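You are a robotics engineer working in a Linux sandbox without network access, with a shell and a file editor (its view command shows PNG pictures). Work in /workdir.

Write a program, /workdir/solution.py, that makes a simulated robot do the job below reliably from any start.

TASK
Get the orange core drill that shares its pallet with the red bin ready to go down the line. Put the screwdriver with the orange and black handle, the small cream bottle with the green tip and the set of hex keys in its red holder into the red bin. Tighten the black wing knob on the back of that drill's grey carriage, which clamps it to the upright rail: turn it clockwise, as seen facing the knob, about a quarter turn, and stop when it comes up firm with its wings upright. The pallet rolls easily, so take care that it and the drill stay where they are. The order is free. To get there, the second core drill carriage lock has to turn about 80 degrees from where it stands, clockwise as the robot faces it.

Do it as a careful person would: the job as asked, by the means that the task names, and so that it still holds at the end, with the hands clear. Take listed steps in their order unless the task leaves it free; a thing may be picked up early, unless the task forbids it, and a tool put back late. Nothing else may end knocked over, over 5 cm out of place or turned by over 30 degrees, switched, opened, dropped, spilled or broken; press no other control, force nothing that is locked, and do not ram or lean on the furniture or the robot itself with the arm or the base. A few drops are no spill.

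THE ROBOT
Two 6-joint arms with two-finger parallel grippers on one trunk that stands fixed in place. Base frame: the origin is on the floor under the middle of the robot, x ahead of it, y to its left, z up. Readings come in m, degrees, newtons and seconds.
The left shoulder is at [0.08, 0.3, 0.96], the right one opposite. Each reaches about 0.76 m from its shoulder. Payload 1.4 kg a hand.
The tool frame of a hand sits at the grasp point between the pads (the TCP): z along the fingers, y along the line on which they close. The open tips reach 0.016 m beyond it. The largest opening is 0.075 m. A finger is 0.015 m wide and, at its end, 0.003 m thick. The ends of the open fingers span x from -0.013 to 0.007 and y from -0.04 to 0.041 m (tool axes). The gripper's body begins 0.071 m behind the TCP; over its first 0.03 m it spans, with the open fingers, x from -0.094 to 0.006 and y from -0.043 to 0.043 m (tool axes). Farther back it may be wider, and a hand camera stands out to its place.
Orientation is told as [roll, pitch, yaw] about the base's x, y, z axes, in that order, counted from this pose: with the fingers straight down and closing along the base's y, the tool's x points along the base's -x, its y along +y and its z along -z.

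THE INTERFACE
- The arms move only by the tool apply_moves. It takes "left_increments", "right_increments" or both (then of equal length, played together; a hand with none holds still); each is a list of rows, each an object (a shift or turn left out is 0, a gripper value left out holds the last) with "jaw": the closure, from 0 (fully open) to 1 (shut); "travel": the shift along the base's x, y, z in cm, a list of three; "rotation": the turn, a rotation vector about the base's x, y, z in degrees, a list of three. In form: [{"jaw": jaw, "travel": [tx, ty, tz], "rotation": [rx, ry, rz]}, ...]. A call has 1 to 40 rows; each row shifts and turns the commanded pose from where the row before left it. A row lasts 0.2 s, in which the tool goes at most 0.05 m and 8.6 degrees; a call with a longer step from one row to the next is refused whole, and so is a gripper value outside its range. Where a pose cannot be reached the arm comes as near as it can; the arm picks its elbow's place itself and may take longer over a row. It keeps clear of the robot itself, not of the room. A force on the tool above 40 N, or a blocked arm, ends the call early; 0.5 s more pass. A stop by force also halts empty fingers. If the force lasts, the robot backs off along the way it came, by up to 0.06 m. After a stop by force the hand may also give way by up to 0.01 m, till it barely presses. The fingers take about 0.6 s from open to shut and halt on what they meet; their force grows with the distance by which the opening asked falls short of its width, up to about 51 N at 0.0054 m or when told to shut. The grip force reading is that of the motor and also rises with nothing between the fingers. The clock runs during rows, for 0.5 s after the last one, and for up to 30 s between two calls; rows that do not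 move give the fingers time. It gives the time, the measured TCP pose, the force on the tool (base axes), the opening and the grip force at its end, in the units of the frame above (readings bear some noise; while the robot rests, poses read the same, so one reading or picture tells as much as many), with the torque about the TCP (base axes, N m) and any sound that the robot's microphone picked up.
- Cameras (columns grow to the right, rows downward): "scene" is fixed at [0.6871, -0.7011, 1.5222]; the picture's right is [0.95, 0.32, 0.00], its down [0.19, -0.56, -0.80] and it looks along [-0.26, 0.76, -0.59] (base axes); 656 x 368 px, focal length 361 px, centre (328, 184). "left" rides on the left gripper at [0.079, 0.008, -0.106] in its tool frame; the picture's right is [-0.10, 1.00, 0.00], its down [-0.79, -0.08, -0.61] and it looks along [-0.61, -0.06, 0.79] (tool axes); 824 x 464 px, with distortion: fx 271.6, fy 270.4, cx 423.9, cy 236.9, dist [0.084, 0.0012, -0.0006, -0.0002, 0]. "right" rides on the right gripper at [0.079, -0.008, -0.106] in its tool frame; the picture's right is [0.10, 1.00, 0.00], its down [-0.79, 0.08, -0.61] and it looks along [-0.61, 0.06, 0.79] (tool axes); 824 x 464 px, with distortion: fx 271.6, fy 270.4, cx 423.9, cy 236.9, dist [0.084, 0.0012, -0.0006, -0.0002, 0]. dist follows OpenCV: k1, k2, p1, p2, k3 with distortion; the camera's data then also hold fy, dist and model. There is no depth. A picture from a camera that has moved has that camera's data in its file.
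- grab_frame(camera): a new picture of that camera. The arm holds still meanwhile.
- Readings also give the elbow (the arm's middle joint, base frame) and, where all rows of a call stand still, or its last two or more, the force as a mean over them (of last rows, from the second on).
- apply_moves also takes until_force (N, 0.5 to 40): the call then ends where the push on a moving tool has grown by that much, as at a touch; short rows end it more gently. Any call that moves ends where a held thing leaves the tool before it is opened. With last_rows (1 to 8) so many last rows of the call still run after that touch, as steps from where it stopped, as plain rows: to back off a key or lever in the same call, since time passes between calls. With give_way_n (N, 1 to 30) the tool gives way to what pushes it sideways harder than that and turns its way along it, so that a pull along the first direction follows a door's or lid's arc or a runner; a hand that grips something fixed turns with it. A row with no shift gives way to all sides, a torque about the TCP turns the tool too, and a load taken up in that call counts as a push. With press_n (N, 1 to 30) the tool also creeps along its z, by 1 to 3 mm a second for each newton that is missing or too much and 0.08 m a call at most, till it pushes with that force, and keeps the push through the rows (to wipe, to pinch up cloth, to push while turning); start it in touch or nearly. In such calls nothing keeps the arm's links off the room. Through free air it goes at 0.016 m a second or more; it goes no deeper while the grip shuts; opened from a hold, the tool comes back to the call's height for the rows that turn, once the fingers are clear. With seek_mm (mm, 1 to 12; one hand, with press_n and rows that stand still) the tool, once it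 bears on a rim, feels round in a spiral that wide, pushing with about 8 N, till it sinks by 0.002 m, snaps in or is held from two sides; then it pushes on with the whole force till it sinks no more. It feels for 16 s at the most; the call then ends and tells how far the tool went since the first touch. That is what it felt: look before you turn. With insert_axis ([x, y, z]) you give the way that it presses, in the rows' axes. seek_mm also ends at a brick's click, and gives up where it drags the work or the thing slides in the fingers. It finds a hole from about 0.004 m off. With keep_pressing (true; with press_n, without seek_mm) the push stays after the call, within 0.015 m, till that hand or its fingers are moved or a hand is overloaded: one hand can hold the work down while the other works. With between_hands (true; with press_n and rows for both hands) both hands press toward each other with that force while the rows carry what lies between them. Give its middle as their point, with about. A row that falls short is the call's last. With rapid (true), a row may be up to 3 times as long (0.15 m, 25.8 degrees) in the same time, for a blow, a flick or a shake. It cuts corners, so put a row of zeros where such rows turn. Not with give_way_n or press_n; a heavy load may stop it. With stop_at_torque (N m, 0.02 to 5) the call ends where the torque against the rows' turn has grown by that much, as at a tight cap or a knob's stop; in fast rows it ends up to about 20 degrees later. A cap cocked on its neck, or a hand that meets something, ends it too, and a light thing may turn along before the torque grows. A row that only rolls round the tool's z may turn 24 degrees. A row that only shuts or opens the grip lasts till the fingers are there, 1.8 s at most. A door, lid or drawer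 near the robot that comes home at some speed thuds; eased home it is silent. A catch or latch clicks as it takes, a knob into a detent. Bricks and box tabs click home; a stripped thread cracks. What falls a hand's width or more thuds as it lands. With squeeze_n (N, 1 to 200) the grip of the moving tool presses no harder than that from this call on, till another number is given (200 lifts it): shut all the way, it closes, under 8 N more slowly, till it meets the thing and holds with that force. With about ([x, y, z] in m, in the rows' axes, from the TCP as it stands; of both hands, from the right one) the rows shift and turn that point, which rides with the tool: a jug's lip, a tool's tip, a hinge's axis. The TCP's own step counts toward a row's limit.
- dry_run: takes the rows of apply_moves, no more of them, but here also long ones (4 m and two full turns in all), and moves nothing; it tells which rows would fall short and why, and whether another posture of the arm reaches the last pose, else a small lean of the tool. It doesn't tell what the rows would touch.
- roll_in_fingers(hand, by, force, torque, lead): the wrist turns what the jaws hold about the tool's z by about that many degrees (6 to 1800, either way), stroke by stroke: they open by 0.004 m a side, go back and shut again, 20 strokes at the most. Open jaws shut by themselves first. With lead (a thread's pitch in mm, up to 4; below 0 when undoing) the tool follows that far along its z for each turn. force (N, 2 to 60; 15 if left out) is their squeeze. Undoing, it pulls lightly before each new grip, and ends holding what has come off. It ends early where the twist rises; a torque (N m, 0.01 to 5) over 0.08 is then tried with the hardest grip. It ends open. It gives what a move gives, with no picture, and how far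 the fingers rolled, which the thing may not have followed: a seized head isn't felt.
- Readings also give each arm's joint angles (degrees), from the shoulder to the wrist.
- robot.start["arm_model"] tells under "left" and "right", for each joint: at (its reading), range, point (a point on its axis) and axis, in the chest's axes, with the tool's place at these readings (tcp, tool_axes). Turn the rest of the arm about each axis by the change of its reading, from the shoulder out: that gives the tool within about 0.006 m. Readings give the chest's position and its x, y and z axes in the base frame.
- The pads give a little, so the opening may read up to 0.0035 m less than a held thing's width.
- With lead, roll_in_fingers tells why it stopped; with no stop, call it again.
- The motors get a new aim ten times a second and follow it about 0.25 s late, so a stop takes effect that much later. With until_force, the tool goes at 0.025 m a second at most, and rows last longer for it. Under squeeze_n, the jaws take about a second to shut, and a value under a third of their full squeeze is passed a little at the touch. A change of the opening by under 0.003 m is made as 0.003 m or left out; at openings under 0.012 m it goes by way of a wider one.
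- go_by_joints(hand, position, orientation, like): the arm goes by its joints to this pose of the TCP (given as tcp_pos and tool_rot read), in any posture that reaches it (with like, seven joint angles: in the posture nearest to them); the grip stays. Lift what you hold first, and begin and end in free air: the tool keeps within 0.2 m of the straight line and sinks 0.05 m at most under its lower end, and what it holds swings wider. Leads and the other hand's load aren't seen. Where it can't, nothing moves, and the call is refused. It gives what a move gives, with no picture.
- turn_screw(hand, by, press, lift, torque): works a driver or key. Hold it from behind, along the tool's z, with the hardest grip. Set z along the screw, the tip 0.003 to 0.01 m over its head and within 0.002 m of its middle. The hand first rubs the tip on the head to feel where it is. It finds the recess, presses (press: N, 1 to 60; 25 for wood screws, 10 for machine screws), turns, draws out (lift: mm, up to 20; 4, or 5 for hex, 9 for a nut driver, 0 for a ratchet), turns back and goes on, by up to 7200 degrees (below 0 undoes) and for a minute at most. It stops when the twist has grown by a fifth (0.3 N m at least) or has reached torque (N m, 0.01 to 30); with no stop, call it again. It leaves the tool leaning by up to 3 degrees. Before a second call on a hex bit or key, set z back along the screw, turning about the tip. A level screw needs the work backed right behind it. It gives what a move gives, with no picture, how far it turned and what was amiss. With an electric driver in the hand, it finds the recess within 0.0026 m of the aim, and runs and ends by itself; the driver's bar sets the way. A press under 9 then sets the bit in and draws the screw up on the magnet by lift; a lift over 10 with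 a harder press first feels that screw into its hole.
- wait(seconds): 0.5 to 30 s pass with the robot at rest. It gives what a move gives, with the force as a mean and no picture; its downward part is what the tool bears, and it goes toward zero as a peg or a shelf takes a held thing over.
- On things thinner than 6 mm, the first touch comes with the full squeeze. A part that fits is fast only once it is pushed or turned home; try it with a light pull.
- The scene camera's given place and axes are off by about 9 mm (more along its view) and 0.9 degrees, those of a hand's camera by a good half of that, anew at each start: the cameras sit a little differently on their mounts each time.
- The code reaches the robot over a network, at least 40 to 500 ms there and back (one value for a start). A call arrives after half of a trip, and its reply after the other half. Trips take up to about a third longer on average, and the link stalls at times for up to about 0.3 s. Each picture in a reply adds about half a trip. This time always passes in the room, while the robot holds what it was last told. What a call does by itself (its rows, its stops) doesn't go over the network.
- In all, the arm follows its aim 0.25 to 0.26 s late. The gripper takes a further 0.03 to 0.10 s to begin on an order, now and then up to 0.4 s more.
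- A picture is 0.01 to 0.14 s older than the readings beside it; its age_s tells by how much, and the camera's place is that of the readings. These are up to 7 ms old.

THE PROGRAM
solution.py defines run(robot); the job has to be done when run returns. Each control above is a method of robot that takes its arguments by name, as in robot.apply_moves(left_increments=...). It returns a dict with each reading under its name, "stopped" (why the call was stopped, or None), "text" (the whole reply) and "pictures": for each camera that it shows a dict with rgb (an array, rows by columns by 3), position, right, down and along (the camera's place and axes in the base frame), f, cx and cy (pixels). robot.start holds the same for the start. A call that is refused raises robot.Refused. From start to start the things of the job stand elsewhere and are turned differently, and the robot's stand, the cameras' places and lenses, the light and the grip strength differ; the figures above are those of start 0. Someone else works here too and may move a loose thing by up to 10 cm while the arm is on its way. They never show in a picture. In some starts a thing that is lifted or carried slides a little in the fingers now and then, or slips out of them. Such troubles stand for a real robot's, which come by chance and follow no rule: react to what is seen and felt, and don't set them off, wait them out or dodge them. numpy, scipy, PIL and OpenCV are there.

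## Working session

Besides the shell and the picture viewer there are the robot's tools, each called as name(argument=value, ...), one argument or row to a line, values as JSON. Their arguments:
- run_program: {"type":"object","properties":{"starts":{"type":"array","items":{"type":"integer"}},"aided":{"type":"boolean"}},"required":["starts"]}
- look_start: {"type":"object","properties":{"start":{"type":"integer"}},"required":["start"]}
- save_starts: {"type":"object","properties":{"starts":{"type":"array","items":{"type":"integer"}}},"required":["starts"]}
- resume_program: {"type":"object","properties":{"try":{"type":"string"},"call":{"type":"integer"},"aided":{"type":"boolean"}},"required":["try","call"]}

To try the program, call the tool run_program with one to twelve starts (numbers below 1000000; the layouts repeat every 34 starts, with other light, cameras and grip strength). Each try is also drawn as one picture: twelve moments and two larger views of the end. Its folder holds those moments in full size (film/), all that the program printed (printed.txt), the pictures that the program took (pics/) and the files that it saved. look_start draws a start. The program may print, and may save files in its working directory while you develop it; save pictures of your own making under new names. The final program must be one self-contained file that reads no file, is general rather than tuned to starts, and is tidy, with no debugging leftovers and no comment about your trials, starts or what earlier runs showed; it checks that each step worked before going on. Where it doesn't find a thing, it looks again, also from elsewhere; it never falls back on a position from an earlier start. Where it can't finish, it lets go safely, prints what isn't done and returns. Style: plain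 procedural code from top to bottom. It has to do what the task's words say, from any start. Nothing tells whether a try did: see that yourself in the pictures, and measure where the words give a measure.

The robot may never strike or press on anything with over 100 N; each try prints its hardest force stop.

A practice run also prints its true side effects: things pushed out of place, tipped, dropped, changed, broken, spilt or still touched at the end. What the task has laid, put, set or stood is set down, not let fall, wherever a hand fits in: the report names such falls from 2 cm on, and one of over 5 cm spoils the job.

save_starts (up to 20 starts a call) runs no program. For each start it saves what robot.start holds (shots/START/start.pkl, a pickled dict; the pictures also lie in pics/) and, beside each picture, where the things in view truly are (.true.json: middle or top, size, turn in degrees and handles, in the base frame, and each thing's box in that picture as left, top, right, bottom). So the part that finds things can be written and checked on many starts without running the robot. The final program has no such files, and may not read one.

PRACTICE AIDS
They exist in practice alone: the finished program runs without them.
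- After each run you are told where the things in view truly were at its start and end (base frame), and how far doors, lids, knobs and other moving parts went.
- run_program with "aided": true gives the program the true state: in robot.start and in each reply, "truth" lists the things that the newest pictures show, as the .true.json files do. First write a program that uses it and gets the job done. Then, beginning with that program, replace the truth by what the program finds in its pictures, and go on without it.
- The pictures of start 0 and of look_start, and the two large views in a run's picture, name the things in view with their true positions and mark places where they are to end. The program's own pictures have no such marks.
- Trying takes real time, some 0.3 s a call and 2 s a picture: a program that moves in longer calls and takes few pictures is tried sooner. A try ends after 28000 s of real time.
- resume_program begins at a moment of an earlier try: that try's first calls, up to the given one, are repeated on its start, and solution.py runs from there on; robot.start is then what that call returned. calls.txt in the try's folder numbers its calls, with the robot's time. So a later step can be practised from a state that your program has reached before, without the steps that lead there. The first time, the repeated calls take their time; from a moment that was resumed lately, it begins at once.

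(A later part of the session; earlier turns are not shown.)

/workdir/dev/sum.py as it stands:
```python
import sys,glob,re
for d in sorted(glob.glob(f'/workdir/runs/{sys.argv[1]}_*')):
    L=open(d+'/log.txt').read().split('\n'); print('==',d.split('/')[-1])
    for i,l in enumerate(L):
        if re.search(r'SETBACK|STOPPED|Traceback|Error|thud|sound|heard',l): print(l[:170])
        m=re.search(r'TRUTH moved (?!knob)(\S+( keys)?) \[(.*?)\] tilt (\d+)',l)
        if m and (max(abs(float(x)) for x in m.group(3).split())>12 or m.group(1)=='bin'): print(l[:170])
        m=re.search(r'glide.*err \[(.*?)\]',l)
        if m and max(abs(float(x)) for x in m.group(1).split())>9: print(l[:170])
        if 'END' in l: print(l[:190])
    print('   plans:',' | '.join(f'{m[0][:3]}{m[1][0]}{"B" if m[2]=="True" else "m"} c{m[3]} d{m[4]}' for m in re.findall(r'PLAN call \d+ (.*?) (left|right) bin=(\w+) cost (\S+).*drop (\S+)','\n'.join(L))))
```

run_program(
  starts=[0,8,11,13,14,15,18,19,20,22],
  aided=true,
)

```text
start 0: the program ran to its end; ended at 280 s after 140 calls; force stops 0; side effects: none; picture: runs/014_start0/film.png
truly, at the start (base frame, m): hex key set middle [0.468, -0.037, 0.734], turned 58.0 degrees; parts bin middle [0.555, 0.209, 0.755], turned -98.0 degrees; threadlock bottle middle [0.561, -0.041, 0.782], turned -147.0 degrees; cross screwdriver middle [0.491, -0.221, 0.735], turned 136.0 degrees; second core drill carriage lock middle [0.654, 0.008, 1.094], turned to 90.0 degrees (shut 0.0, open 180.0); conveyor roller middle [0.745, 0.285, 0.637], turned to -0.0 degrees (shut 0.0, open 360.0); conveyor roller middle [0.745, -0.34, 0.637], turned to 0.0 degrees (shut 0.0, open 360.0); conveyor roller middle [0.745, -0.215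, 0.637], turned to -0.0 degrees (shut 0.0, open 360.0); conveyor roller middle [0.745, 0.412, 0.637], turned to -0.0 degrees (shut 0.0, open 360.0); conveyor roller middle [0.745, 0.16, 0.637], turned to -0.0 degrees (shut 0.0, open 360.0)
truly, at the end (base frame, m): hex key set middle [0.597, 0.208, 0.746], turned -133.0 degrees; parts bin middle [0.555, 0.209, 0.755], turned -98.0 degrees; threadlock bottle middle [0.505, 0.198, 0.786], turned -127.0 degrees; cross screwdriver middle [0.556, 0.212, 0.739], turned -41.0 degrees; second core drill carriage lock middle [0.654, 0.008, 1.093], turned to 180.0 degrees (shut 0.0, open 180.0); third core drill carriage lock middle [0.684, 0.669, 1.09], turned to 0.0 degrees (shut 0.0, open 180.0); core drill middle [0.8, 0.665, 1.13], turned -2.0 degrees
truly, parts that move: second core drill carriage lock turns from 0 (shut) to 180 (open) degrees: 90 at the start, 90 to 180 on the way, 180 at the end; conveyor roller turns from 0 (shut) to 360 (open) degrees: -0 at the start, -0 to 0.7 on the way, 0.6 at the end; conveyor roller turns from 0 (shut) to 360 (open) degrees: 0 at the start, 0 to 0 on the way, 0 at the end; conveyor roller turns from 0 (shut) to 360 (open) degrees: -0 at the start, -0 to 0.7 on the way, 0.6 at the end; conveyor roller turns from 0 (shut) to 360 (open) degrees: -0 at the start, -0 to -0 on the way, -0 at the end; conveyor roller turns from 0 (shut) to 360 (open) degrees: -0 at the start, -0 to 0.7 on the way, 0.6 at the end; second core drill feed shaft turns from 0 (shut) to 360 (open) degrees: 1.3 at the start, 1.3 to 2.3 on the way, 2.3 at the end; second core drill switch turns from -25 (shut) to 25 (open) degrees: -25 at the start, -25 to -25 on the way, -25 at the end

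start 8: the program ran to its end; ended at 255 s after 135 calls; force stops 0; side effects: none; picture: runs/014_start8/film.png
truly, at the start (base frame, m): hex key set middle [0.567, -0.098, 0.734], turned 70.0 degrees; parts bin middle [0.486, 0.087, 0.755], turned -80.0 degrees; threadlock bottle middle [0.488, -0.081, 0.782], turned -138.0 degrees; cross screwdriver middle [0.501, -0.296, 0.735], turned -115.0 degrees; second core drill carriage lock middle [0.654, -0.092, 1.094], turned to 90.0 degrees (shut 0.0, open 180.0); core drill middle [0.77, -0.09, 1.13], turned 1.0 degrees; conveyor roller middle [0.745, -0.315, 0.637], turned to -0.0 degrees (shut 0.0, open 360.0); conveyor roller middle [0.745, 0.312, 0.637], turned to -0.0 degrees (shut 0.0, open 360.0); second pallet turntable middle [0.745, -0.11, 0.708], turned to -0.0 degrees (shut 0.0, open 360.0); conveyor roller middle [0.745, -0.19, 0.637], turned to -0.0 degrees (shut 0.0, open 360.0); conveyor roller middle [0.745, 0.185, 0.637], turned to -0.0 degrees (shut 0.0, open 360.0); conveyor roller middle [0.745, -0.44, 0.637], turned to 0.0 degrees (shut 0.0, open 360.0); conveyor roller middle [0.745, 0.437, 0.637], turned to -0.0 degrees (shut 0.0, open 360.0); line pallet middle [0.745, -0.11, 0.672], turned 0.0 degrees
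truly, at the end (base frame, m): hex key set middle [0.457, 0.051, 0.738], turned 0.0 degrees; parts bin middle [0.486, 0.087, 0.755], turned -80.0 degrees; threadlock bottle middle [0.525, 0.112, 0.786], turned -142.0 degrees; cross screwdriver middle [0.488, 0.084, 0.739], turned -23.0 degrees; second core drill carriage lock middle [0.654, -0.092, 1.093], turned to 180.0 degrees (shut 0.0, open 180.0); core drill middle [0.8, 0.565, 1.13], turned -2.0 degrees; third pallet turntable middle [0.745, 0.552, 0.708], turned to -0.0 degrees (shut 0.0, open 360.0)
truly, parts that move: second core drill carriage lock turns from 0 (shut) to 180 (open) degrees: 90 at the start, 90 to 180 on the way, 180 at the end; conveyor roller turns from 0 (shut) to 360 (open) degrees: -0 at the start, -0 to 0.1 on the way, 0 at the end; conveyor roller turns from 0 (shut) to 360 (open) degrees: -0 at the start, -0 to -0 on the way, -0 at the end; second pallet turntable turns from 0 (shut) to 360 (open) degrees: -0 at the start, -0 to -0 on the way, 0 at the end; conveyor roller turns from 0 (shut) to 360 (open) degrees: -0 at the start, -0 to 0.1 on the way, 0.1 at the end; conveyor roller turns from 0 (shut) to 360 (open) degrees: -0 at the start, -0 to 0.1 on the way, 0.1 at the end; conveyor roller turns from 0 (shut) to 360 (open) degrees: 0 at the start, 0 to 0 on the way, 0 at the end; conveyor roller turns from 0 (shut) to 360 (open) degrees: -0 at the start, -0 to -0 on the way, -0 at the end
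Trying again: the place of the hex keys has changed.
Trying again: the place of the hex keys has changed.
Trying again: the place of the hex keys has changed.

start 11: the program ran to its end; ended at 269 s after 136 calls; force stops 0; side effects: none; picture: runs/014_start11/film.png
truly, at the start (base frame, m): hex key set middle [0.64, -0.052, 0.734], turned -96.0 degrees; parts bin middle [0.559, 0.118, 0.755], turned -93.0 degrees; threadlock bottle middle [0.482, -0.044, 0.782], turned -155.0 degrees; cross screwdriver middle [0.603, -0.183, 0.735], turned -162.0 degrees; second core drill carriage lock middle [0.704, -0.042, 1.094], turned to 90.0 degrees (shut 0.0, open 180.0)
truly, at the end (base frame, m): hex key set middle [0.52, 0.128, 0.747], turned -117.0 degrees; parts bin middle [0.56, 0.122, 0.755], turned -93.0 degrees; threadlock bottle middle [0.619, 0.146, 0.786], turned -135.0 degrees; cross screwdriver middle [0.562, 0.125, 0.739], turned 147.0 degrees; second core drill carriage lock middle [0.704, -0.038, 1.093], turned to 180.0 degrees (shut 0.0, open 180.0)
truly, parts that move: second core drill carriage lock turns from 0 (shut) to 180 (open) degrees: 90 at the start, 90 to 180 on the way, 180 at the end; second core drill feed shaft turns from 0 (shut) to 360 (open) degrees: 1.3 at the start, 1.3 to 2.2 on the way, 2.2 at the end; second core drill switch turns from -25 (shut) to 25 (open) degrees: -25 at the start, -25 to -25 on the way, -25 at the end; second core drill carriage slides from 0 (shut) to 256 (open) mm: -0.3 at the start, -0.5 to -0.3 on the way, -0.5 at the end; second pallet turntable turns from 0 (shut) to 360 (open) degrees: -0 at the start, -0.2 to -0 on the way, -0.2 at the end; third core drill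 carriage lock turns from 0 (shut) to 180 (open) degrees: 0 at the start, 0 to 0 on the way, 0 at the end; second core drill spindle turns from 0 (shut) to 360 (open) degrees: 0 at the start, 0 to 0 on the way, -0 at the end; conveyor roller turns from 0 (shut) to 360 (open) degrees: 8.2 at the start, 8.2 to 8.4 on the way, 8.4 at the end

start 13: the program ran to its end; ended at 244 s after 122 calls; force stops 0; side effects: none; picture: runs/014_start13/film.png
truly, at the start (base frame, m): hex key set middle [0.431, -0.068, 0.734], turned 13.0 degrees; parts bin middle [0.504, 0.068, 0.755], turned -101.0 degrees; threadlock bottle middle [0.458, -0.261, 0.782], turned -142.0 degrees; cross screwdriver middle [0.556, -0.244, 0.735], turned 71.0 degrees; second core drill carriage lock middle [0.654, -0.092, 1.094], turned to 90.0 degrees (shut 0.0, open 180.0); core drill middle [0.77, -0.09, 1.13], turned 1.0 degrees; conveyor roller middle [0.745, 0.312, 0.637], turned to -0.0 degrees (shut 0.0, open 360.0); conveyor roller middle [0.745, -0.315, 0.637], turned to -0.0 degrees (shut 0.0, open 360.0); second pallet turntable middle [0.745, -0.11, 0.708], turned to -0.0 degrees (shut 0.0, open 360.0); conveyor roller middle [0.745, -0.19, 0.637], turned to -0.0 degrees (shut 0.0, open 360.0); conveyor roller middle [0.745, 0.185, 0.637], turned to -0.0 degrees (shut 0.0, open 360.0); conveyor roller middle [0.745, 0.437, 0.637], turned to -0.0 degrees (shut 0.0, open 360.0); conveyor roller middle [0.745, -0.44, 0.637], turned to 0.0 degrees (shut 0.0, open 360.0)
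truly, at the end (base frame, m): hex key set middle [0.465, 0.047, 0.738], turned -22.0 degrees; parts bin middle [0.504, 0.068, 0.755], turned -101.0 degrees; threadlock bottle middle [0.549, 0.078, 0.786], turned -18.0 degrees; cross screwdriver middle [0.507, 0.074, 0.739], turned -42.0 degrees; second core drill carriage lock middle [0.654, -0.092, 1.093], turned to 180.0 degrees (shut 0.0, open 180.0); third pallet turntable middle [0.745, 0.552, 0.708], turned to -0.0 degrees (shut 0.0, open 360.0)
truly, parts that move: second core drill carriage lock turns from 0 (shut) to 180 (open) degrees: 90 at the start, 90 to 180 on the way, 180 at the end; conveyor roller turns from 0 (shut) to 360 (open) degrees: -0 at the start, -0 to -0 on the way, -0 at the end; conveyor roller turns from 0 (shut) to 360 (open) degrees: -0 at the start, -0 to 0.1 on the way, 0.1 at the end; second pallet turntable turns from 0 (shut) to 360 (open) degrees: -0 at the start, -0 to -0 on the way, 0 at the end; conveyor roller turns from 0 (shut) to 360 (open) degrees: -0 at the start, -0 to 0.1 on the way, 0.1 at the end; conveyor roller turns from 0 (shut) to 360 (open) degrees: -0 at the start, -0 to 0.1 on the way, 0.1 at the end; conveyor roller turns from 0 (shut) to 360 (open) degrees: -0 at the start, -0 to -0 on the way, -0 at the end; conveyor roller turns from 0 (shut) to 360 (open) degrees: 0 at the start, 0 to 0 on the way, 0 at the end

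start 14: the program crashed; ended at 701 s after 312 calls; force stops 15, the hardest at 40 N; side effects: pallet was pushed out of place; picture: runs/014_start14/film.png
truly, at the start (base frame, m): hex key set middle [0.495, 0.052, 0.734], turned 154.0 degrees; parts bin middle [0.524, 0.19, 0.755], turned 90.0 degrees; threadlock bottle middle [0.512, -0.036, 0.782], turned -130.0 degrees; cross screwdriver middle [0.434, -0.149, 0.735], turned 36.0 degrees; second core drill carriage lock middle [0.604, 0.008, 1.094], turned to 90.0 degrees (shut 0.0, open 180.0); conveyor roller middle [0.695, -0.34, 0.637], turned to 0.0 degrees (shut 0.0, open 360.0); conveyor roller middle [0.695, 0.285, 0.637], turned to -0.0 degrees (shut 0.0, open 360.0); conveyor roller middle [0.695, -0.215, 0.637], turned to -0.0 degrees (shut 0.0, open 360.0); conveyor roller middle [0.695, 0.412, 0.637], turned to -0.0 degrees (shut 0.0, open 360.0); conveyor roller middle [0.695, 0.16, 0.637], turned to -0.0 degrees (shut 0.0, open 360.0); conveyor roller middle [0.695, -0.465, 0.637], turned to 0.0 degrees (shut 0.0, open 360.0); core drill middle [0.72, 0.01, 1.13], turned 1.0 degrees; conveyor roller middle [0.695, -0.09, 0.637], turned to -0.0 degrees (shut 0.0, open 360.0)
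truly, at the end (base frame, m): hex key set middle [0.528, 0.084, 0.746], turned 122.0 degrees; parts bin middle [0.48, 0.086, 0.755], turned 89.0 degrees; threadlock bottle middle [0.45, -0.06, 0.739], turned -136.0 degrees; cross screwdriver middle [0.483, 0.085, 0.739], turned 30.0 degrees; second core drill carriage lock middle [0.603, -0.11, 1.093], turned to 180.0 degrees (shut 0.0, open 180.0); third core drill carriage lock middle [0.634, 0.669, 1.09], turned to 0.0 degrees (shut 0.0, open 180.0); core drill middle [0.75, 0.665, 1.13], turned -2.0 degrees; conveyor roller middle [0.695, -0.465, 0.637], turned to 0.0 degrees (shut 0.0, open 360.0); third pallet turntable middle [0.695, 0.652, 0.708], turned to -0.0 degrees (shut 0.0, open 360.0); conveyor roller middle [0.695, 0.412, 0.637], turned to 0.7 degrees (shut 0.0, open 360.0); first core drill carriage lock middle [0.604, -0.805, 1.09], turned to 0.0 degrees (shut 0.0, open 180.0); third core drill feed shaft middle [0.742, 0.666, 1.085], turned to 1.4 degrees (shut 0.0, open 360.0)
truly, parts that move: second core drill carriage lock turns from 0 (shut) to 180 (open) degrees: 90 at the start, 90 to 180 on the way, 180 at the end; conveyor roller turns from 0 (shut) to 360 (open) degrees: 0 at the start, -216.4 to 0 on the way, -216.4 at the end; conveyor roller turns from 0 (shut) to 360 (open) degrees: -0 at the start, -0 to -0 on the way, -0 at the end; conveyor roller turns from 0 (shut) to 360 (open) degrees: -0 at the start, -221.1 to 0.3 on the way, -221.1 at the end; conveyor roller turns from 0 (shut) to 360 (open) degrees: -0 at the start, -0 to 0.7 on the way, 0.7 at the end; conveyor roller turns from 0 (shut) to 360 (open) degrees: -0 at the start, -0 to 0.3 on the way, 0.3 at the end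; conveyor roller turns from 0 (shut) to 360 (open) degrees: 0 at the start, 0 to 0 on the way, 0 at the end; conveyor roller turns from 0 (shut) to 360 (open) degrees: -0 at the start, -221.1 to 0.3 on the way, -221.1 at the end
ed its limit at 40 N (the readings are from after the stop); the commanded pose is now the measured one.
Trying again: the left arm was stopped: stopped in row 11 (left hand): the force on the tool passed its limit at 40 N (the readings are from after the stop); the commanded pose is now the measured one.
Trying again: the left arm was stopped: stopped in row 10 (left hand): the force on the tool passed its limit at 40 N (the readings are from after the stop); the commanded pose is now the measured one.
Trying again: the left arm was stopped: stopped in row 10 (left hand): the force on the tool passed its limit at 40 N (the readings are from after the stop); the commanded pose is now the measured one.
Trying again: the left arm was stopped: stopped in row 9 (left hand): the force on the tool passed its limit at 40 N (the readings are from after the stop); the commanded pose is now the measured one.
Trying again: the left arm was stopped: stopped in row 9 (left hand): the force on the tool passed its limit at 40 N (the readings are from after the stop); the commanded pose is now the measured one.
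Trying again: the left arm was stopped: stopped in row 8 (left hand): the force on the tool passed its limit at 40 N (the readings are from after the stop); the commanded pose is now the measured one.
Trying again: the left arm was stopped: stopped in row 9 (left hand): the force on the tool passed its limit at 40 N (the readings are from after the stop); the commanded pose is now the measured one.
Trying again: the left arm was stopped: stopped in row 8 (left hand): the force on the tool passed its limit at 40 N (the readings are from after the stop); the commanded pose is now the measured one.
Trying again: the left arm was stopped: stopped in row 8 (left hand): the force on the tool passed its limit at 40 N (the readings are from after the stop); the commanded pose is now the measured one.
Not done: putting the bottle into the bin.
Traceback (most recent call last):
  File "solution.py", line 1577, in run
    import gzip; pickle.dump(job, gzip.open('job.pkl.gz', 'wb', 1))
                 ~~~~~~~~~~~^^^^^^^^^^^^^^^^^^^^^^^^^^^^^^^^^^^^^^^
_pickle.PicklingError: Can't pickle <function <lambda> at 0x7f35f6a6c360>: import of module '<run_path>' failed

start 15: the program ran to its end; ended at 350 s after 172 calls; force stops 0; side effects: none; picture: runs/014_start15/film.png
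truly, at the start (base frame, m): hex key set middle [0.57, -0.06, 0.734], turned 0.0 degrees; parts bin middle [0.543, 0.076, 0.755], turned -109.0 degrees; threadlock bottle middle [0.575, -0.118, 0.782], turned -41.0 degrees; cross screwdriver middle [0.588, -0.296, 0.735], turned 104.0 degrees; second core drill carriage lock middle [0.704, -0.092, 1.094], turned to 90.0 degrees (shut 0.0, open 180.0)
truly, at the end (base frame, m): hex key set middle [0.508, 0.063, 0.738], turned -31.0 degrees; parts bin middle [0.542, 0.077, 0.755], turned -109.0 degrees; threadlock bottle middle [0.584, 0.076, 0.786], turned -40.0 degrees; cross screwdriver middle [0.55, 0.08, 0.732], turned -51.0 degrees; second core drill carriage lock middle [0.704, -0.092, 1.093], turned to 180.0 degrees (shut 0.0, open 180.0)
truly, parts that move: second core drill carriage lock turns from 0 (shut) to 180 (open) degrees: 90 at the start, 90 to 180 on the way, 180 at the end; second core drill feed shaft turns from 0 (shut) to 360 (open) degrees: 1.3 at the start, 1.3 to 2.3 on the way, 2.3 at the end; second core drill switch turns from -25 (shut) to 25 (open) degrees: -25 at the start, -25 to -25 on the way, -25 at the end; second core drill carriage slides from 0 (shut) to 256 (open) mm: -0.3 at the start, -0.6 to -0.3 on the way, -0.6 at the end; second core drill water valve turns from 0 (shut) to 80 (open) degrees: 0 at the start, 0 to 0.1 on the way, 0.1 at the end; conveyor roller turns from 0 (shut) to 360 (open) degrees: -0 at the start, -0 to -0 on the way, -0 at the end; second pallet turntable turns from 0 (shut) to 360 (open) degrees: -0 at the start, -0.1 to -0 on the way, 0 at the end; third core drill carriage lock turns from 0 (shut) to 180 (open) degrees: 0 at the start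, 0 to 0 on the way, 0 at the end
Trying again: the place of the screwdriver has changed.
Trying again: the place of the screwdriver has changed.
Trying again: the right arm was stopped: stopped in row 8 (right hand): the held thing left the tool; the commanded pose is now the measured one.
Trying again: the right arm was stopped: stopped in row 6 (right hand): the held thing left the tool; the commanded pose is now the measured one.
Trying again: the place of the screwdriver has changed.

start 18: the program ran to its end; ended at 317 s after 152 calls; force stops 0; side effects: none; picture: runs/014_start18/film.png
truly, at the start (base frame, m): hex key set middle [0.492, 0.047, 0.734], turned -151.0 degrees; parts bin middle [0.573, 0.207, 0.755], turned 108.0 degrees; threadlock bottle middle [0.57, -0.032, 0.782], turned 76.0 degrees; cross screwdriver middle [0.597, -0.21, 0.735], turned 11.0 degrees; second core drill carriage lock middle [0.654, 0.008, 1.094], turned to 90.0 degrees (shut 0.0, open 180.0); conveyor roller middle [0.745, 0.285, 0.637], turned to -0.0 degrees (shut 0.0, open 360.0); conveyor roller middle [0.745, -0.34, 0.637], turned to 0.0 degrees (shut 0.0, open 360.0); conveyor roller middle [0.745, -0.215, 0.637], turned to -0.0 degrees (shut 0.0, open 360.0); conveyor roller middle [0.745, 0.412, 0.637], turned to -0.0 degrees (shut 0.0, open 360.0); conveyor roller middle [0.745, 0.16, 0.637], turned to -0.0 degrees (shut 0.0, open 360.0)
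truly, at the end (base frame, m): hex key set middle [0.531, 0.19, 0.746], turned 81.0 degrees; parts bin middle [0.573, 0.204, 0.755], turned 108.0 degrees; threadlock bottle middle [0.628, 0.228, 0.756], turned 48.0 degrees; cross screwdriver middle [0.571, 0.209, 0.739], turned 163.0 degrees; second core drill carriage lock middle [0.654, 0.005, 1.093], turned to 180.0 degrees (shut 0.0, open 180.0); core drill middle [0.8, 0.665, 1.13], turned -2.0 degrees
truly, parts that move: second core drill carriage lock turns from 0 (shut) to 180 (open) degrees: 90 at the start, 90 to 180 on the way, 180 at the end; conveyor roller turns from 0 (shut) to 360 (open) degrees: -0 at the start, -7.4 to -0 on the way, -7.4 at the end; conveyor roller turns from 0 (shut) to 360 (open) degrees: 0 at the start, -2.8 to 0 on the way, -2.8 at the end; conveyor roller turns from 0 (shut) to 360 (open) degrees: -0 at the start, -7.5 to -0 on the way, -7.4 at the end; conveyor roller turns from 0 (shut) to 360 (open) degrees: -0 at the start, -0 to -0 on the way, -0 at the end; conveyor roller turns from 0 (shut) to 360 (open) degrees: -0 at the start, -7.5 to -0 on the way, -7.4 at the end; second core drill feed shaft turns from 0 (shut) to 360 (open) degrees: 1.3 at the start, 1.3 to 2.4 on the way, 2.4 at the end; second core drill carriage slides from 0 (shut) to 256 (open) mm: -0.3 at the start, -0.6 to -0.3 on the way, -0.6 at the end
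Trying again: the place of the screwdriver has changed.

start 19: the program ran to its end; ended at 1568 s after 454 calls; force stops 0; side effects: gear bottle2 on the floor; picture: runs/014_start19/film.png
truly, at the start (base frame, m): hex key set middle [0.441, -0.116, 0.734], turned -57.0 degrees; parts bin middle [0.588, 0.131, 0.755], turned -95.0 degrees; threadlock bottle middle [0.622, -0.079, 0.782], turned 117.0 degrees; cross screwdriver middle [0.58, -0.225, 0.735], turned -101.0 degrees; second core drill carriage lock middle [0.654, -0.092, 1.094], turned to 90.0 degrees (shut 0.0, open 180.0); core drill middle [0.77, -0.09, 1.13], turned 1.0 degrees; conveyor roller middle [0.745, -0.315, 0.637], turned to -0.0 degrees (shut 0.0, open 360.0); conveyor roller middle [0.745, 0.312, 0.637], turned to -0.0 degrees (shut 0.0, open 360.0); second pallet turntable middle [0.745, -0.11, 0.708], turned to -0.0 degrees (shut 0.0, open 360.0); conveyor roller middle [0.745, -0.19, 0.637], turned to -0.0 degrees (shut 0.0, open 360.0); conveyor roller middle [0.745, 0.185, 0.637], turned to -0.0 degrees (shut 0.0, open 360.0); line pallet middle [0.745, -0.11, 0.672], turned 0.0 degrees; conveyor roller middle [0.745, 0.437, 0.637], turned to -0.0 degrees (shut 0.0, open 360.0); conveyor roller middle [0.745, -0.44, 0.637], turned to 0.0 degrees (shut 0.0, open 360.0)
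truly, at the end (base frame, m): hex key set middle [0.638, 0.129, 0.743], turned -65.0 degrees; parts bin middle [0.588, 0.131, 0.755], turned -95.0 degrees; cross screwdriver middle [0.592, 0.127, 0.739], turned -39.0 degrees; second core drill carriage lock middle [0.654, -0.092, 1.093], turned to 180.0 degrees (shut 0.0, open 180.0); core drill middle [0.8, 0.565, 1.13], turned -2.0 degrees; third pallet turntable middle [0.745, 0.552, 0.708], turned to 0.0 degrees (shut 0.0, open 360.0)
truly, parts that move: second core drill carriage lock turns from 0 (shut) to 180 (open) degrees: 90 at the start, 90 to 180 on the way, 180 at the end; conveyor roller turns from 0 (shut) to 360 (open) degrees: -0 at the start, -0.1 to -0 on the way, -0.1 at the end; conveyor roller turns from 0 (shut) to 360 (open) degrees: -0 at the start, -0 to -0 on the way, -0 at the end; second pallet turntable turns from 0 (shut) to 360 (open) degrees: -0 at the start, -0 to -0 on the way, -0 at the end; conveyor roller turns from 0 (shut) to 360 (open) degrees: -0 at the start, -0.1 to -0 on the way, -0.1 at the end; conveyor roller turns from 0 (shut) to 360 (open) degrees: -0 at the start, -0.1 to -0 on the way, -0.1 at the end; conveyor roller turns from 0 (shut) to 360 (open) degrees: -0 at the start, -0 to -0 on the way, -0 at the end; conveyor roller turns from 0 (shut) to 360 (open) degrees: 0 at the start, 0 to 0 on the way, 0 at the end
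Trying again: the place of the bottle has changed.
Trying again: the place of the bottle has changed.
Trying again: no way to move the next thing was found.
Trying again: no way to move the next thing was found.
Trying again: no way to move the next thing was found.
Trying again: no way to move the next thing was found.
Trying again: no way to move the next thing was found.
Trying again: no way to move the next thing was found.
Trying again: no way to move the next thing was found.
Trying again: no way to move the next thing was found.
Trying again: no way to move the next thing was found.
Trying again: no way to move the next thing was found.
Trying again: no way to move the next thing was found.
Trying again: no way to move the next thing was found.
Trying again: no way to move the next thing was found.
Trying again: no way to move the next thing was found.
Trying again: no way to move the next thing was found.
Trying again: no way to move the next thing was found.
Trying again: no way to move the next thing was found.
Trying again: no way to move the next thing was found.
Trying again: no way to move the next thing was found.
Trying again: no way to move the next thing was found.
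Not done: putting the bottle into the bin.

start 20: the program ran to its end; ended at 2609 s after 631 calls; force stops 0; side effects: gear bottle2 on the floor; picture: runs/014_start20/film.png
truly, at the start (base frame, m): hex key set middle [0.435, 0.001, 0.734], turned -120.0 degrees; parts bin middle [0.522, 0.209, 0.755], turned 143.0 degrees; threadlock bottle middle [0.571, -0.03, 0.782], turned 96.0 degrees; cross screwdriver middle [0.472, -0.186, 0.735], turned -176.0 degrees; second core drill carriage lock middle [0.654, 0.008, 1.094], turned to 90.0 degrees (shut 0.0, open 180.0); conveyor roller middle [0.745, 0.285, 0.637], turned to -0.0 degrees (shut 0.0, open 360.0); conveyor roller middle [0.745, -0.34, 0.637], turned to 0.0 degrees (shut 0.0, open 360.0); conveyor roller middle [0.745, -0.215, 0.637], turned to -0.0 degrees (shut 0.0, open 360.0); conveyor roller middle [0.745, 0.412, 0.637], turned to -0.0 degrees (shut 0.0, open 360.0); conveyor roller middle [0.745, 0.16, 0.637], turned to -0.0 degrees (shut 0.0, open 360.0)
truly, at the end (base frame, m): hex key set middle [0.554, 0.244, 0.746], turned 144.0 degrees; parts bin middle [0.522, 0.209, 0.755], turned 143.0 degrees; cross screwdriver middle [0.524, 0.212, 0.739], turned 19.0 degrees; second core drill carriage lock middle [0.654, 0.008, 1.093], turned to 180.0 degrees (shut 0.0, open 180.0); core drill middle [0.8, 0.665, 1.13], turned -2.0 degrees
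truly, parts that move: second core drill carriage lock turns from 0 (shut) to 180 (open) degrees: 90 at the start, 90 to 180 on the way, 180 at the end; conveyor roller turns from 0 (shut) to 360 (open) degrees: -0 at the start, -0 to 0.1 on the way, 0 at the end; conveyor roller turns from 0 (shut) to 360 (open) degrees: 0 at the start, 0 to 0 on the way, 0 at the end; conveyor roller turns from 0 (shut) to 360 (open) degrees: -0 at the start, -0 to 0.1 on the way, 0 at the end; conveyor roller turns from 0 (shut) to 360 (open) degrees: -0 at the start, -0 to -0 on the way, -0 at the end; conveyor roller turns from 0 (shut) to 360 (open) degrees: -0 at the start, -0 to 0.1 on the way, 0 at the end; second core drill feed shaft turns from 0 (shut) to 360 (open) degrees: 1.3 at the start, 1.3 to 2.4 on the way, 2.4 at the end; second core drill switch turns from -25 (shut) to 25 (open) degrees: -25 at the start, -25 to -25 on the way, -25 at the end
Trying again: the place of the bottle has changed.
Trying again: the place of the bottle has changed.
Trying again: the place of the bottle has changed.
Trying again: the place of the bottle has changed.
Trying again: the place of the bottle has changed.
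Trying again: the fingers missed the bottle.
Trying again: no way to move the next thing was found.
Trying again: no way to move the next thing was found.
Trying again: no way to move the next thing was found.
Trying again: no way to move the next thing was found.
Trying again: no way to move the next thing was found.
Trying again: no way to move the next thing was found.
Trying again: no way to move the next thing was found.
Trying again: no way to move the next thing was found.
Trying again: no way to move the next thing was found.
Trying again: no way to move the next thing was found.
Trying again: no way to move the next thing was found.
Trying again: no way to move the next thing was found.
Trying again: no way to move the next thing was found.
Trying again: no way to move the next thing was found.
Trying again: no way to move the next thing was found.
Trying again: no way to move the next thing was found.
Not done: putting the bottle into the bin.

start 22: the program ran to its end; ended at 586 s after 265 calls; force stops 0; side effects: none; picture: runs/014_start22/film.png
truly, at the start (base frame, m): hex key set middle [0.449, 0.037, 0.734], turned -9.0 degrees; parts bin middle [0.488, 0.219, 0.755], turned -6.0 degrees; threadlock bottle middle [0.558, -0.038, 0.782], turned -180.0 degrees; cross screwdriver middle [0.525, -0.227, 0.735], turned 134.0 degrees; second core drill carriage lock middle [0.604, 0.008, 1.094], turned to 90.0 degrees (shut 0.0, open 180.0); conveyor roller middle [0.695, 0.285, 0.637], turned to -0.0 degrees (shut 0.0, open 360.0); conveyor roller middle [0.695, -0.34, 0.637], turned to 0.0 degrees (shut 0.0, open 360.0); conveyor roller middle [0.695, -0.215, 0.637], turned to -0.0 degrees (shut 0.0, open 360.0);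 conveyor roller middle [0.695, 0.412, 0.637], turned to -0.0 degrees (shut 0.0, open 360.0); conveyor roller middle [0.695, 0.16, 0.637], turned to -0.0 degrees (shut 0.0, open 360.0); conveyor roller middle [0.695, -0.465, 0.637], turned to 0.0 degrees (shut 0.0, open 360.0); core drill middle [0.72, 0.01, 1.13], turned 1.0 degrees; conveyor roller middle [0.695, -0.09, 0.637], turned to -0.0 degrees (shut 0.0, open 360.0)
truly, at the end (base frame, m): hex key set middle [0.488, 0.251, 0.747], turned -44.0 degrees; parts bin middle [0.488, 0.219, 0.755], turned -6.0 degrees; threadlock bottle middle [0.503, 0.16, 0.786], turned 37.0 degrees; cross screwdriver middle [0.487, 0.218, 0.732], turned 56.0 degrees; second core drill carriage lock middle [0.604, 0.008, 1.093], turned to 180.0 degrees (shut 0.0, open 180.0); core drill middle [0.75, 0.665, 1.13], turned -2.0 degrees; conveyor roller middle [0.695, -0.465, 0.637], turned to 0.0 degrees (shut 0.0, open 360.0); conveyor roller middle [0.695, 0.412, 0.637], turned to 0.0 degrees (shut 0.0, open 360.0); conveyor roller middle [0.695, -0.34, 0.637], turned to 0.0 degrees (shut 0.0, open 360.0); third pallet turntable middle [0.695, 0.652, 0.708], turned to 0.0 degrees (shut 0.0, open 360.0); conveyor roller middle [0.695, 0.537, 0.637], turned to 0.0 degrees (shut 0.0, open 360.0); conveyor roller middle [0.695, -0.59, 0.637], turned to 0.0 degrees (shut 0.0, open 360.0)
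truly, parts that move: second core drill carriage lock turns from 0 (shut) to 180 (open) degrees: 90 at the start, 90 to 180 on the way, 180 at the end; conveyor roller turns from 0 (shut) to 360 (open) degrees: -0 at the start, -0.1 to 0.6 on the way, 0.4 at the end; conveyor roller turns from 0 (shut) to 360 (open) degrees: 0 at the start, 0 to 0 on the way, 0 at the end; conveyor roller turns from 0 (shut) to 360 (open) degrees: -0 at the start, -0.1 to 0.6 on the way, 0.5 at the end; conveyor roller turns from 0 (shut) to 360 (open) degrees: -0 at the start, -0 to -0 on the way, 0 at the end; conveyor roller turns from 0 (shut) to 360 (open) degrees: -0 at the start, -0.1 to 0.6 on the way, 0.4 at the end; conveyor roller turns from 0 (shut) to 360 (open) degrees: 0 at the start, 0 to 0 on the way, 0 at the end; conveyor roller turns from 0 (shut) to 360 (open) degrees: -0 at the start, -0.1 to 0.6 on the way, 0.4 at the end
Trying again: the place of the screwdriver has changed.
Trying again: the right arm was stopped: stopped in row 7 (right hand): the held thing left the tool; the commanded pose is now the measured one.
Trying again: the right arm was stopped: stopped in row 6 (right hand): the held thing left the tool; the commanded pose is now the measured one.
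Trying again: the place of the bottle has changed.
Trying again: the place of the bottle has changed.
Trying again: the place of the screwdriver has changed.
Trying again: the fingers missed the screwdriver.
Trying again: the left arm was stopped: stopped in row 6 (left hand): the held thing left the tool; the commanded pose is now the measured one.
Trying again: the left arm was stopped: stopped in row 5 (left hand): the held thing left the tool; the commanded pose is now the measured one.
Trying again: the place of the bottle has changed.
Trying again: the place of the bottle has changed.
Trying again: the place of the bottle has changed.
```

```bash
cd /workdir; python dev/sum.py 014 | grep -v "no way to move" | cut -c1-190 | awk '!/STOPPED/' | cut -c1-170 | head -150
```

```text
== 014_start0
[  280] END bin -1,6,0 0.8 | knob -5,7,0 0.1 | bott -3,6,-1 | hex  0,2,-4 1.5 | scre -6,8,-4 -1.1 real 681 cpu 58 views 35
   plans: scrrm c9.6 d2 | scrrm c8.0 d-0 | scrlB c5.1 d3 | scrlB c3.7 d4 | hexlB c7.5 d11 | hexlB c3.1 d10 | botlB c1.9 d2 | botlB c0.9 d2
== 014_start11
[  142]    TRUTH moved screwdriver [ -2.  -2. -17.] tilt 43 
[  269] END bin 6,3,0 0.4 | knob 1,3,-2 1.3 | bott 6,3,-1 | hex  9,1,-4 0.3 | scre 8,3,-1 -0.4 real 602 cpu 60 views 35
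   plans: scrrB c10.3 d13 | scrrB c6.9 d11 | hexrm c13.6 d2 | hexrm c7.9 d3 | hexrB c6.7 d13 | hexrB c4.9 d12 | botlB c2.3 d2 | botlB c1.3 d2
== 014_start13
[  243] END bin -8,3,0 0.8 | knob -9,6,-1 -0.1 | bott -7,6,-1 | hex  -7,1,-0 1.5 | scre -13,5,-3 -0.9 real 523 cpu 45 views 31
   plans: scrrB c5.4 d5 | scrrB c4.0 d7 | hexlB c4.0 d4 | hexlB c2.1 d4 | botrB c1.4 d2 | botrB c0.6 d2
== 014_start14
[  238]    TRUTH moved hex keys [ 48. -20.   0.] tilt 0 
[  238] SETBACK call 105 the place of the bottle has changed
[  271] SETBACK call 116 the place of the bottle has changed
[  360]   glide left [ 377.8 -113.9  747.5] err [ 11.4 -16.7  26.9] 5.4 F [-3.8, 3.3, 8.6] w 37.1
[  365]    TRUTH moved hex keys [-22. -42.   0.] tilt 9 
[  365]    TRUTH moved bin [-22. -47.   0.] tilt 0 
[  365]    TRUTH moved screwdriver [-22. -46.   0.] tilt 1 
[  365] SETBACK call 155 the left arm was stopped: stopped in row 16 (left hand): the arm was blocked; the commanded pose is now the measured one
[  379]   glide left [ 377.6 -113.5  747.5] err [ 13.5 -18.   29.1] 6.0 F [-3.1, 2.7, 9.2] w 36.7
[  387]   glide left [ 377.6 -113.5  672.5] err [ 33.8 -40.3  59.7] 13.5 F [-1.2, 1.9, 11.3] w 36.3
[  387] SETBACK call 164 something was in the way of the bottle
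[  402]    TRUTH moved hex keys [ -9. -22.  -1.] tilt 9 
[  402]    TRUTH moved bin [ -8. -25.   0.] tilt 0 
[  402]    TRUTH moved screwdriver [ -8. -24.   0.] tilt 1 
[  406]   glide left [395.8 -96.4 672.5] err [ 26.3 -44.3  59.8] 12.7 F [-4.9, 1.7, 14.0] w 36.3
[  406] SETBACK call 171 something was in the way of the bottle
[  421]    TRUTH moved bin [-2. -5.  0.] tilt 0 
[  421] SETBACK call 178 the left arm was stopped: stopped in row 8 (left hand): the force on the tool passed its limit at 40 N (the readings are from after the stop); th
[  435]    TRUTH moved hex keys [ -6. -22.   0.] tilt 9 
[  435]    TRUTH moved bin [ -5. -24.   0.] tilt 0 
[  435]    TRUTH moved screwdriver [ -5. -23.   0.] tilt 1 
[  439]   glide left [405.5 -73.2 672.5] err [ 27.2 -41.4  59.1] 11.9 F [-4.9, 1.2, 15.6] w 36.3
[  439] SETBACK call 186 something was in the way of the bottle
[  454] SETBACK call 193 the left arm was stopped: stopped in row 6 (left hand): the force on the tool passed its limit at 40 N (the readings are from after the stop); th
[  467]    TRUTH moved bin [-1. -6.  0.] tilt 0 
[  467] SETBACK call 200 the left arm was stopped: stopped in row 7 (left hand): the force on the tool passed its limit at 40 N (the readings are from after the stop); th
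[  482] SETBACK call 208 the left arm was stopped: stopped in row 7 (left hand): the force on the tool passed its limit at 40 N (the readings are from after the stop); th
[  497]    TRUTH moved bin [-2. -8.  0.] tilt 0 
[  497] SETBACK call 216 the left arm was stopped: stopped in row 9 (left hand): the force on the tool passed its limit at 40 N (the readings are from after the stop); th
[  513]    TRUTH moved hex keys [ -1. -13.   0.] tilt 9 
[  513]    TRUTH moved bin [ -1. -13.   0.] tilt 0 
[  513]    TRUTH moved screwdriver [ -1. -14.   0.] tilt 1 
[  517]   glide left [429.2 -65.1 672.5] err [ 33.3 -33.8  58.1] 11.6 F [-4.3, 1.2, 15.5] w 36.3
[  517] SETBACK call 225 something was in the way of the bottle
[  528]    TRUTH moved hex keys [-5. 16.  0.] tilt 9 
[  528]    TRUTH moved bin [-5. 25.  0.] tilt 0 
[  528]    TRUTH moved screwdriver [-6. 24.  0.] tilt 1 
[  537]    TRUTH moved bin [ 5. -4.  0.] tilt 0 
[  537] SETBACK call 234 the left arm was stopped: stopped in row 11 (left hand): the force on the tool passed its limit at 40 N (the readings are from after the stop); t
[  553] SETBACK call 242 the left arm was stopped: stopped in row 11 (left hand): the force on the tool passed its limit at 40 N (the readings are from after the stop); t
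[  569] SETBACK call 250 the left arm was stopped: stopped in row 10 (left hand): the force on the tool passed its limit at 40 N (the readings are from after the stop); t
[  585] SETBACK call 258 the left arm was stopped: stopped in row 10 (left hand): the force on the tool passed its limit at 40 N (the readings are from after the stop); t
[  602] SETBACK call 266 the left arm was stopped: stopped in row 9 (left hand): the force on the tool passed its limit at 40 N (the readings are from after the stop); th
[  618] SETBACK call 274 the left arm was stopped: stopped in row 9 (left hand): the force on the tool passed its limit at 40 N (the readings are from after the stop); th
[  634] SETBACK call 282 the left arm was stopped: stopped in row 8 (left hand): the force on the tool passed its limit at 40 N (the readings are from after the stop); th
[  650] SETBACK call 290 the left arm was stopped: stopped in row 9 (left hand): the force on the tool passed its limit at 40 N (the readings are from after the stop); th
[  666] SETBACK call 298 the left arm was stopped: stopped in row 8 (left hand): the force on the tool passed its limit at 40 N (the readings are from after the stop); th
[  682] SETBACK call 306 the left arm was stopped: stopped in row 8 (left hand): the force on the tool passed its limit at 40 N (the readings are from after the stop); th
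[  701] END bin 48,104,0 -0.4 | knob 4,118,-0 -0.0 | bott 2,3,108 | hex  45,106,-9 -0.7 | scre 46,102,-3 2.7 real 1751 cpu 130 views 61
   plans: scrrm c6.3 d0 | scrrm c5.7 d0 | scrlB c5.2 d4 | scrlB c3.5 d5 | hexlB c5.4 d12 | hexlB c5.1 d10 | hexlB c4.1 d8 | hexlB c2.6 d9 | botlB c1.7 d2 | botlB c171.0 d
== 014_start15
[  118]    TRUTH moved screwdriver [-62. -14.   0.] tilt 22 
[  118] SETBACK call 59 the place of the screwdriver has changed
[  127] SETBACK call 63 the place of the screwdriver has changed
[  149] SETBACK call 73 the right arm was stopped: stopped in row 8 (right hand): the held thing left the tool; the commanded pose is now the measured one
[  188] SETBACK call 92 the right arm was stopped: stopped in row 6 (right hand): the held thing left the tool; the commanded pose is now the measured one
[  210] SETBACK call 102 the place of the screwdriver has changed
[  350] END bin -7,-2,0 0.6 | knob -12,0,-2 -0.4 | bott -4,2,-2 | hex  -6,-3,-1 0.6 | scre -11,1,4 -0.3 real 1002 cpu 75 views 45
   plans: scrrB c9.8 d11 | scrrB c5.2 d8 | scrrB c5.2 d5 | scrrB c7.1 d2 | scrrB c5.9 d6 | scrrB c7.9 d5 | scrrB c5.9 d6 | hexlB c6.6 d14 | hexlB c3.9 d13 | botrB c1.6 d2
== 014_start18
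[  114]    TRUTH moved bin [ 0. -3.  0.] tilt 0 
[  134]    TRUTH moved screwdriver [-40. -58.   0.] tilt 2 
[  134]    TRUTH moved screwdriver [-18. -23.   0.] tilt 0 
[  134] SETBACK call 62 the place of the screwdriver has changed
[  309]    TRUTH moved bottle [ 36. -12. -43.] tilt 78 
[  317] END bin -8,0,0 0.0 | knob -10,1,2 0.2 | bott -37,20,28 | hex  -6,-1,-8 -0.9 | scre -4,1,-2 -0.6 real 793 cpu 68 views 38
   plans: scrrm c7.1 d0 | scrrm c7.1 d-0 | scrrm c6.3 d0 | scrlB c5.6 d5 | scrlB c4.0 d6 | hexlB c4.7 d11 | hexlB c3.1 d10 | botlB c2.1 d2 | botlB c3.6 d2 | botlB c2.7 d2
== 014_start19
[  263] SETBACK call 129 the place of the bottle has changed
[  277]    TRUTH moved bottle [-251.  418.  150.] tilt 61 
[  284]    TRUTH moved bottle [  31.   13. -897.] tilt 77 
[  284]     ['heard: thud, thud, thud']
[  285]    TRUTH moved bottle [  8. 203. -17.] tilt 90 
[  289] SETBACK call 138 the place of the bottle has changed
[ 1568] END bin -8,-9,0 -0.9 | knob -19,-7,-2 1.4 | bott 439,-976,720 57.8 | hex  -7,-10,-3 -0.0 | scre -11,-5,-6 -0.2 real 3829 cpu 849 views 185
   plans: scrrm c7.8 d-0 | scrrm c6.7 d0 | scrlB c5.1 d2 | scrlB c3.8 d4 | hexlB c5.2 d10 | hexlB c4.0 d11 | botlB c2.4 d2 | botlB c1.8 d2
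== 014_start20
[  256] SETBACK call 119 the place of the bottle has changed
[  266] SETBACK call 123 the place of the bottle has changed
[  280]    TRUTH moved bottle [-190.  347.  142.] tilt 54 
[  286]    TRUTH moved bottle [  36.   86. -869.] tilt 48 
[  286]     ['heard: thud, thud']
[  292]    TRUTH moved bottle [-161.  118.  -37.] tilt 90 
[  292] SETBACK call 130 the place of the bottle has changed
[  305] SETBACK call 134 the place of the bottle has changed
[  314] SETBACK call 138 the place of the bottle has changed
[  335] SETBACK call 147 the fingers missed the bottle
[ 2609] END bin 3,2,0 -0.3 | knob 1,3,1 0.5 | bott LOST | hex  2,6,1 1.8 | scre -3,5,-4 1.6 real 6319 cpu 1512 views 265
   plans: scrrm c7.7 d0 | scrrm c6.9 d0 | scrlB c6.5 d9 | scrlB c4.1 d9 | hexlB c5.0 d11 | hexlB c3.5 d10 | botlB c1.4 d2 | botlB c1.4 d2 | botlB c6.3 d2 | botlB c2.6 d2 
== 014_start22
[  119]    TRUTH moved screwdriver [ 52. -32.   0.] tilt 0 
[  119] SETBACK call 61 the place of the screwdriver has changed
[  134] SETBACK call 70 the right arm was stopped: stopped in row 7 (right hand): the held thing left the tool; the commanded pose is now the measured one
[  174] SETBACK call 88 the right arm was stopped: stopped in row 6 (right hand): the held thing left the tool; the commanded pose is now the measured one
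[  193] SETBACK call 96 the place of the bottle has changed
[  213] SETBACK call 103 the place of the bottle has changed
[  246] SETBACK call 115 the place of the screwdriver has changed
[  261] SETBACK call 124 the fingers missed the screwdriver
[  347] SETBACK call 163 the left arm was stopped: stopped in row 6 (left hand): the held thing left the tool; the commanded pose is now the measured one
[  417] SETBACK call 197 the left arm was stopped: stopped in row 5 (left hand): the held thing left the tool; the commanded pose is now the measured one
[  485] SETBACK call 228 the place of the bottle has changed
[  496]    TRUTH moved bottle [ 15.  77. -43.] tilt 90 
[  505] SETBACK call 235 the place of the bottle has changed
[  514] SETBACK call 238 the place of the bottle has changed
[  586] END bin -15,1,0 -0.2 | knob -15,2,0 0.6 | bott -15,1,-1 | hex  -13,3,-7 0.9 | scre -15,-2,2 -1.4 real 1826 cpu 175 views 70
   plans: scrrB c8.6 d11 | scrrB c8.7 d11 | scrrm c6.0 d1 | scrlB c6.3 d4 | scrlB c8.6 d5 | scrrB c8.7 d11 | scrrm c6.0 d1 | scrrm c6.7 d1 | scrrm c5.8 d1 | scrlB c5.0 d4
== 014_start8
[  156]    TRUTH moved hex keys [ -4. -86.   0.] tilt 0 
[  156] SETBACK call 82 the place of the hex keys has changed
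[  164] SETBACK call 86 the place of the hex keys has changed
[  175] SETBACK call 92 the place of the hex keys has changed
[  255] END bin -3,4,0 0.6 | knob -6,5,-1 -1.6 | bott -2,4,-0 | hex  -1,3,-1 0.8 | scre -7,7,-4 1.0 real 567 cpu 56 views 36
   plans: scrrB c5.3 d7 | scrrB c4.2 d6 | hexrB c5.8 d5 | hexrB c6.2 d14 | hexrB c6.1 d11 | hexrB c5.8 d5 | hexrB c3.7 d5 | botrB c1.4 d2 | botrB c0.6 d2
```

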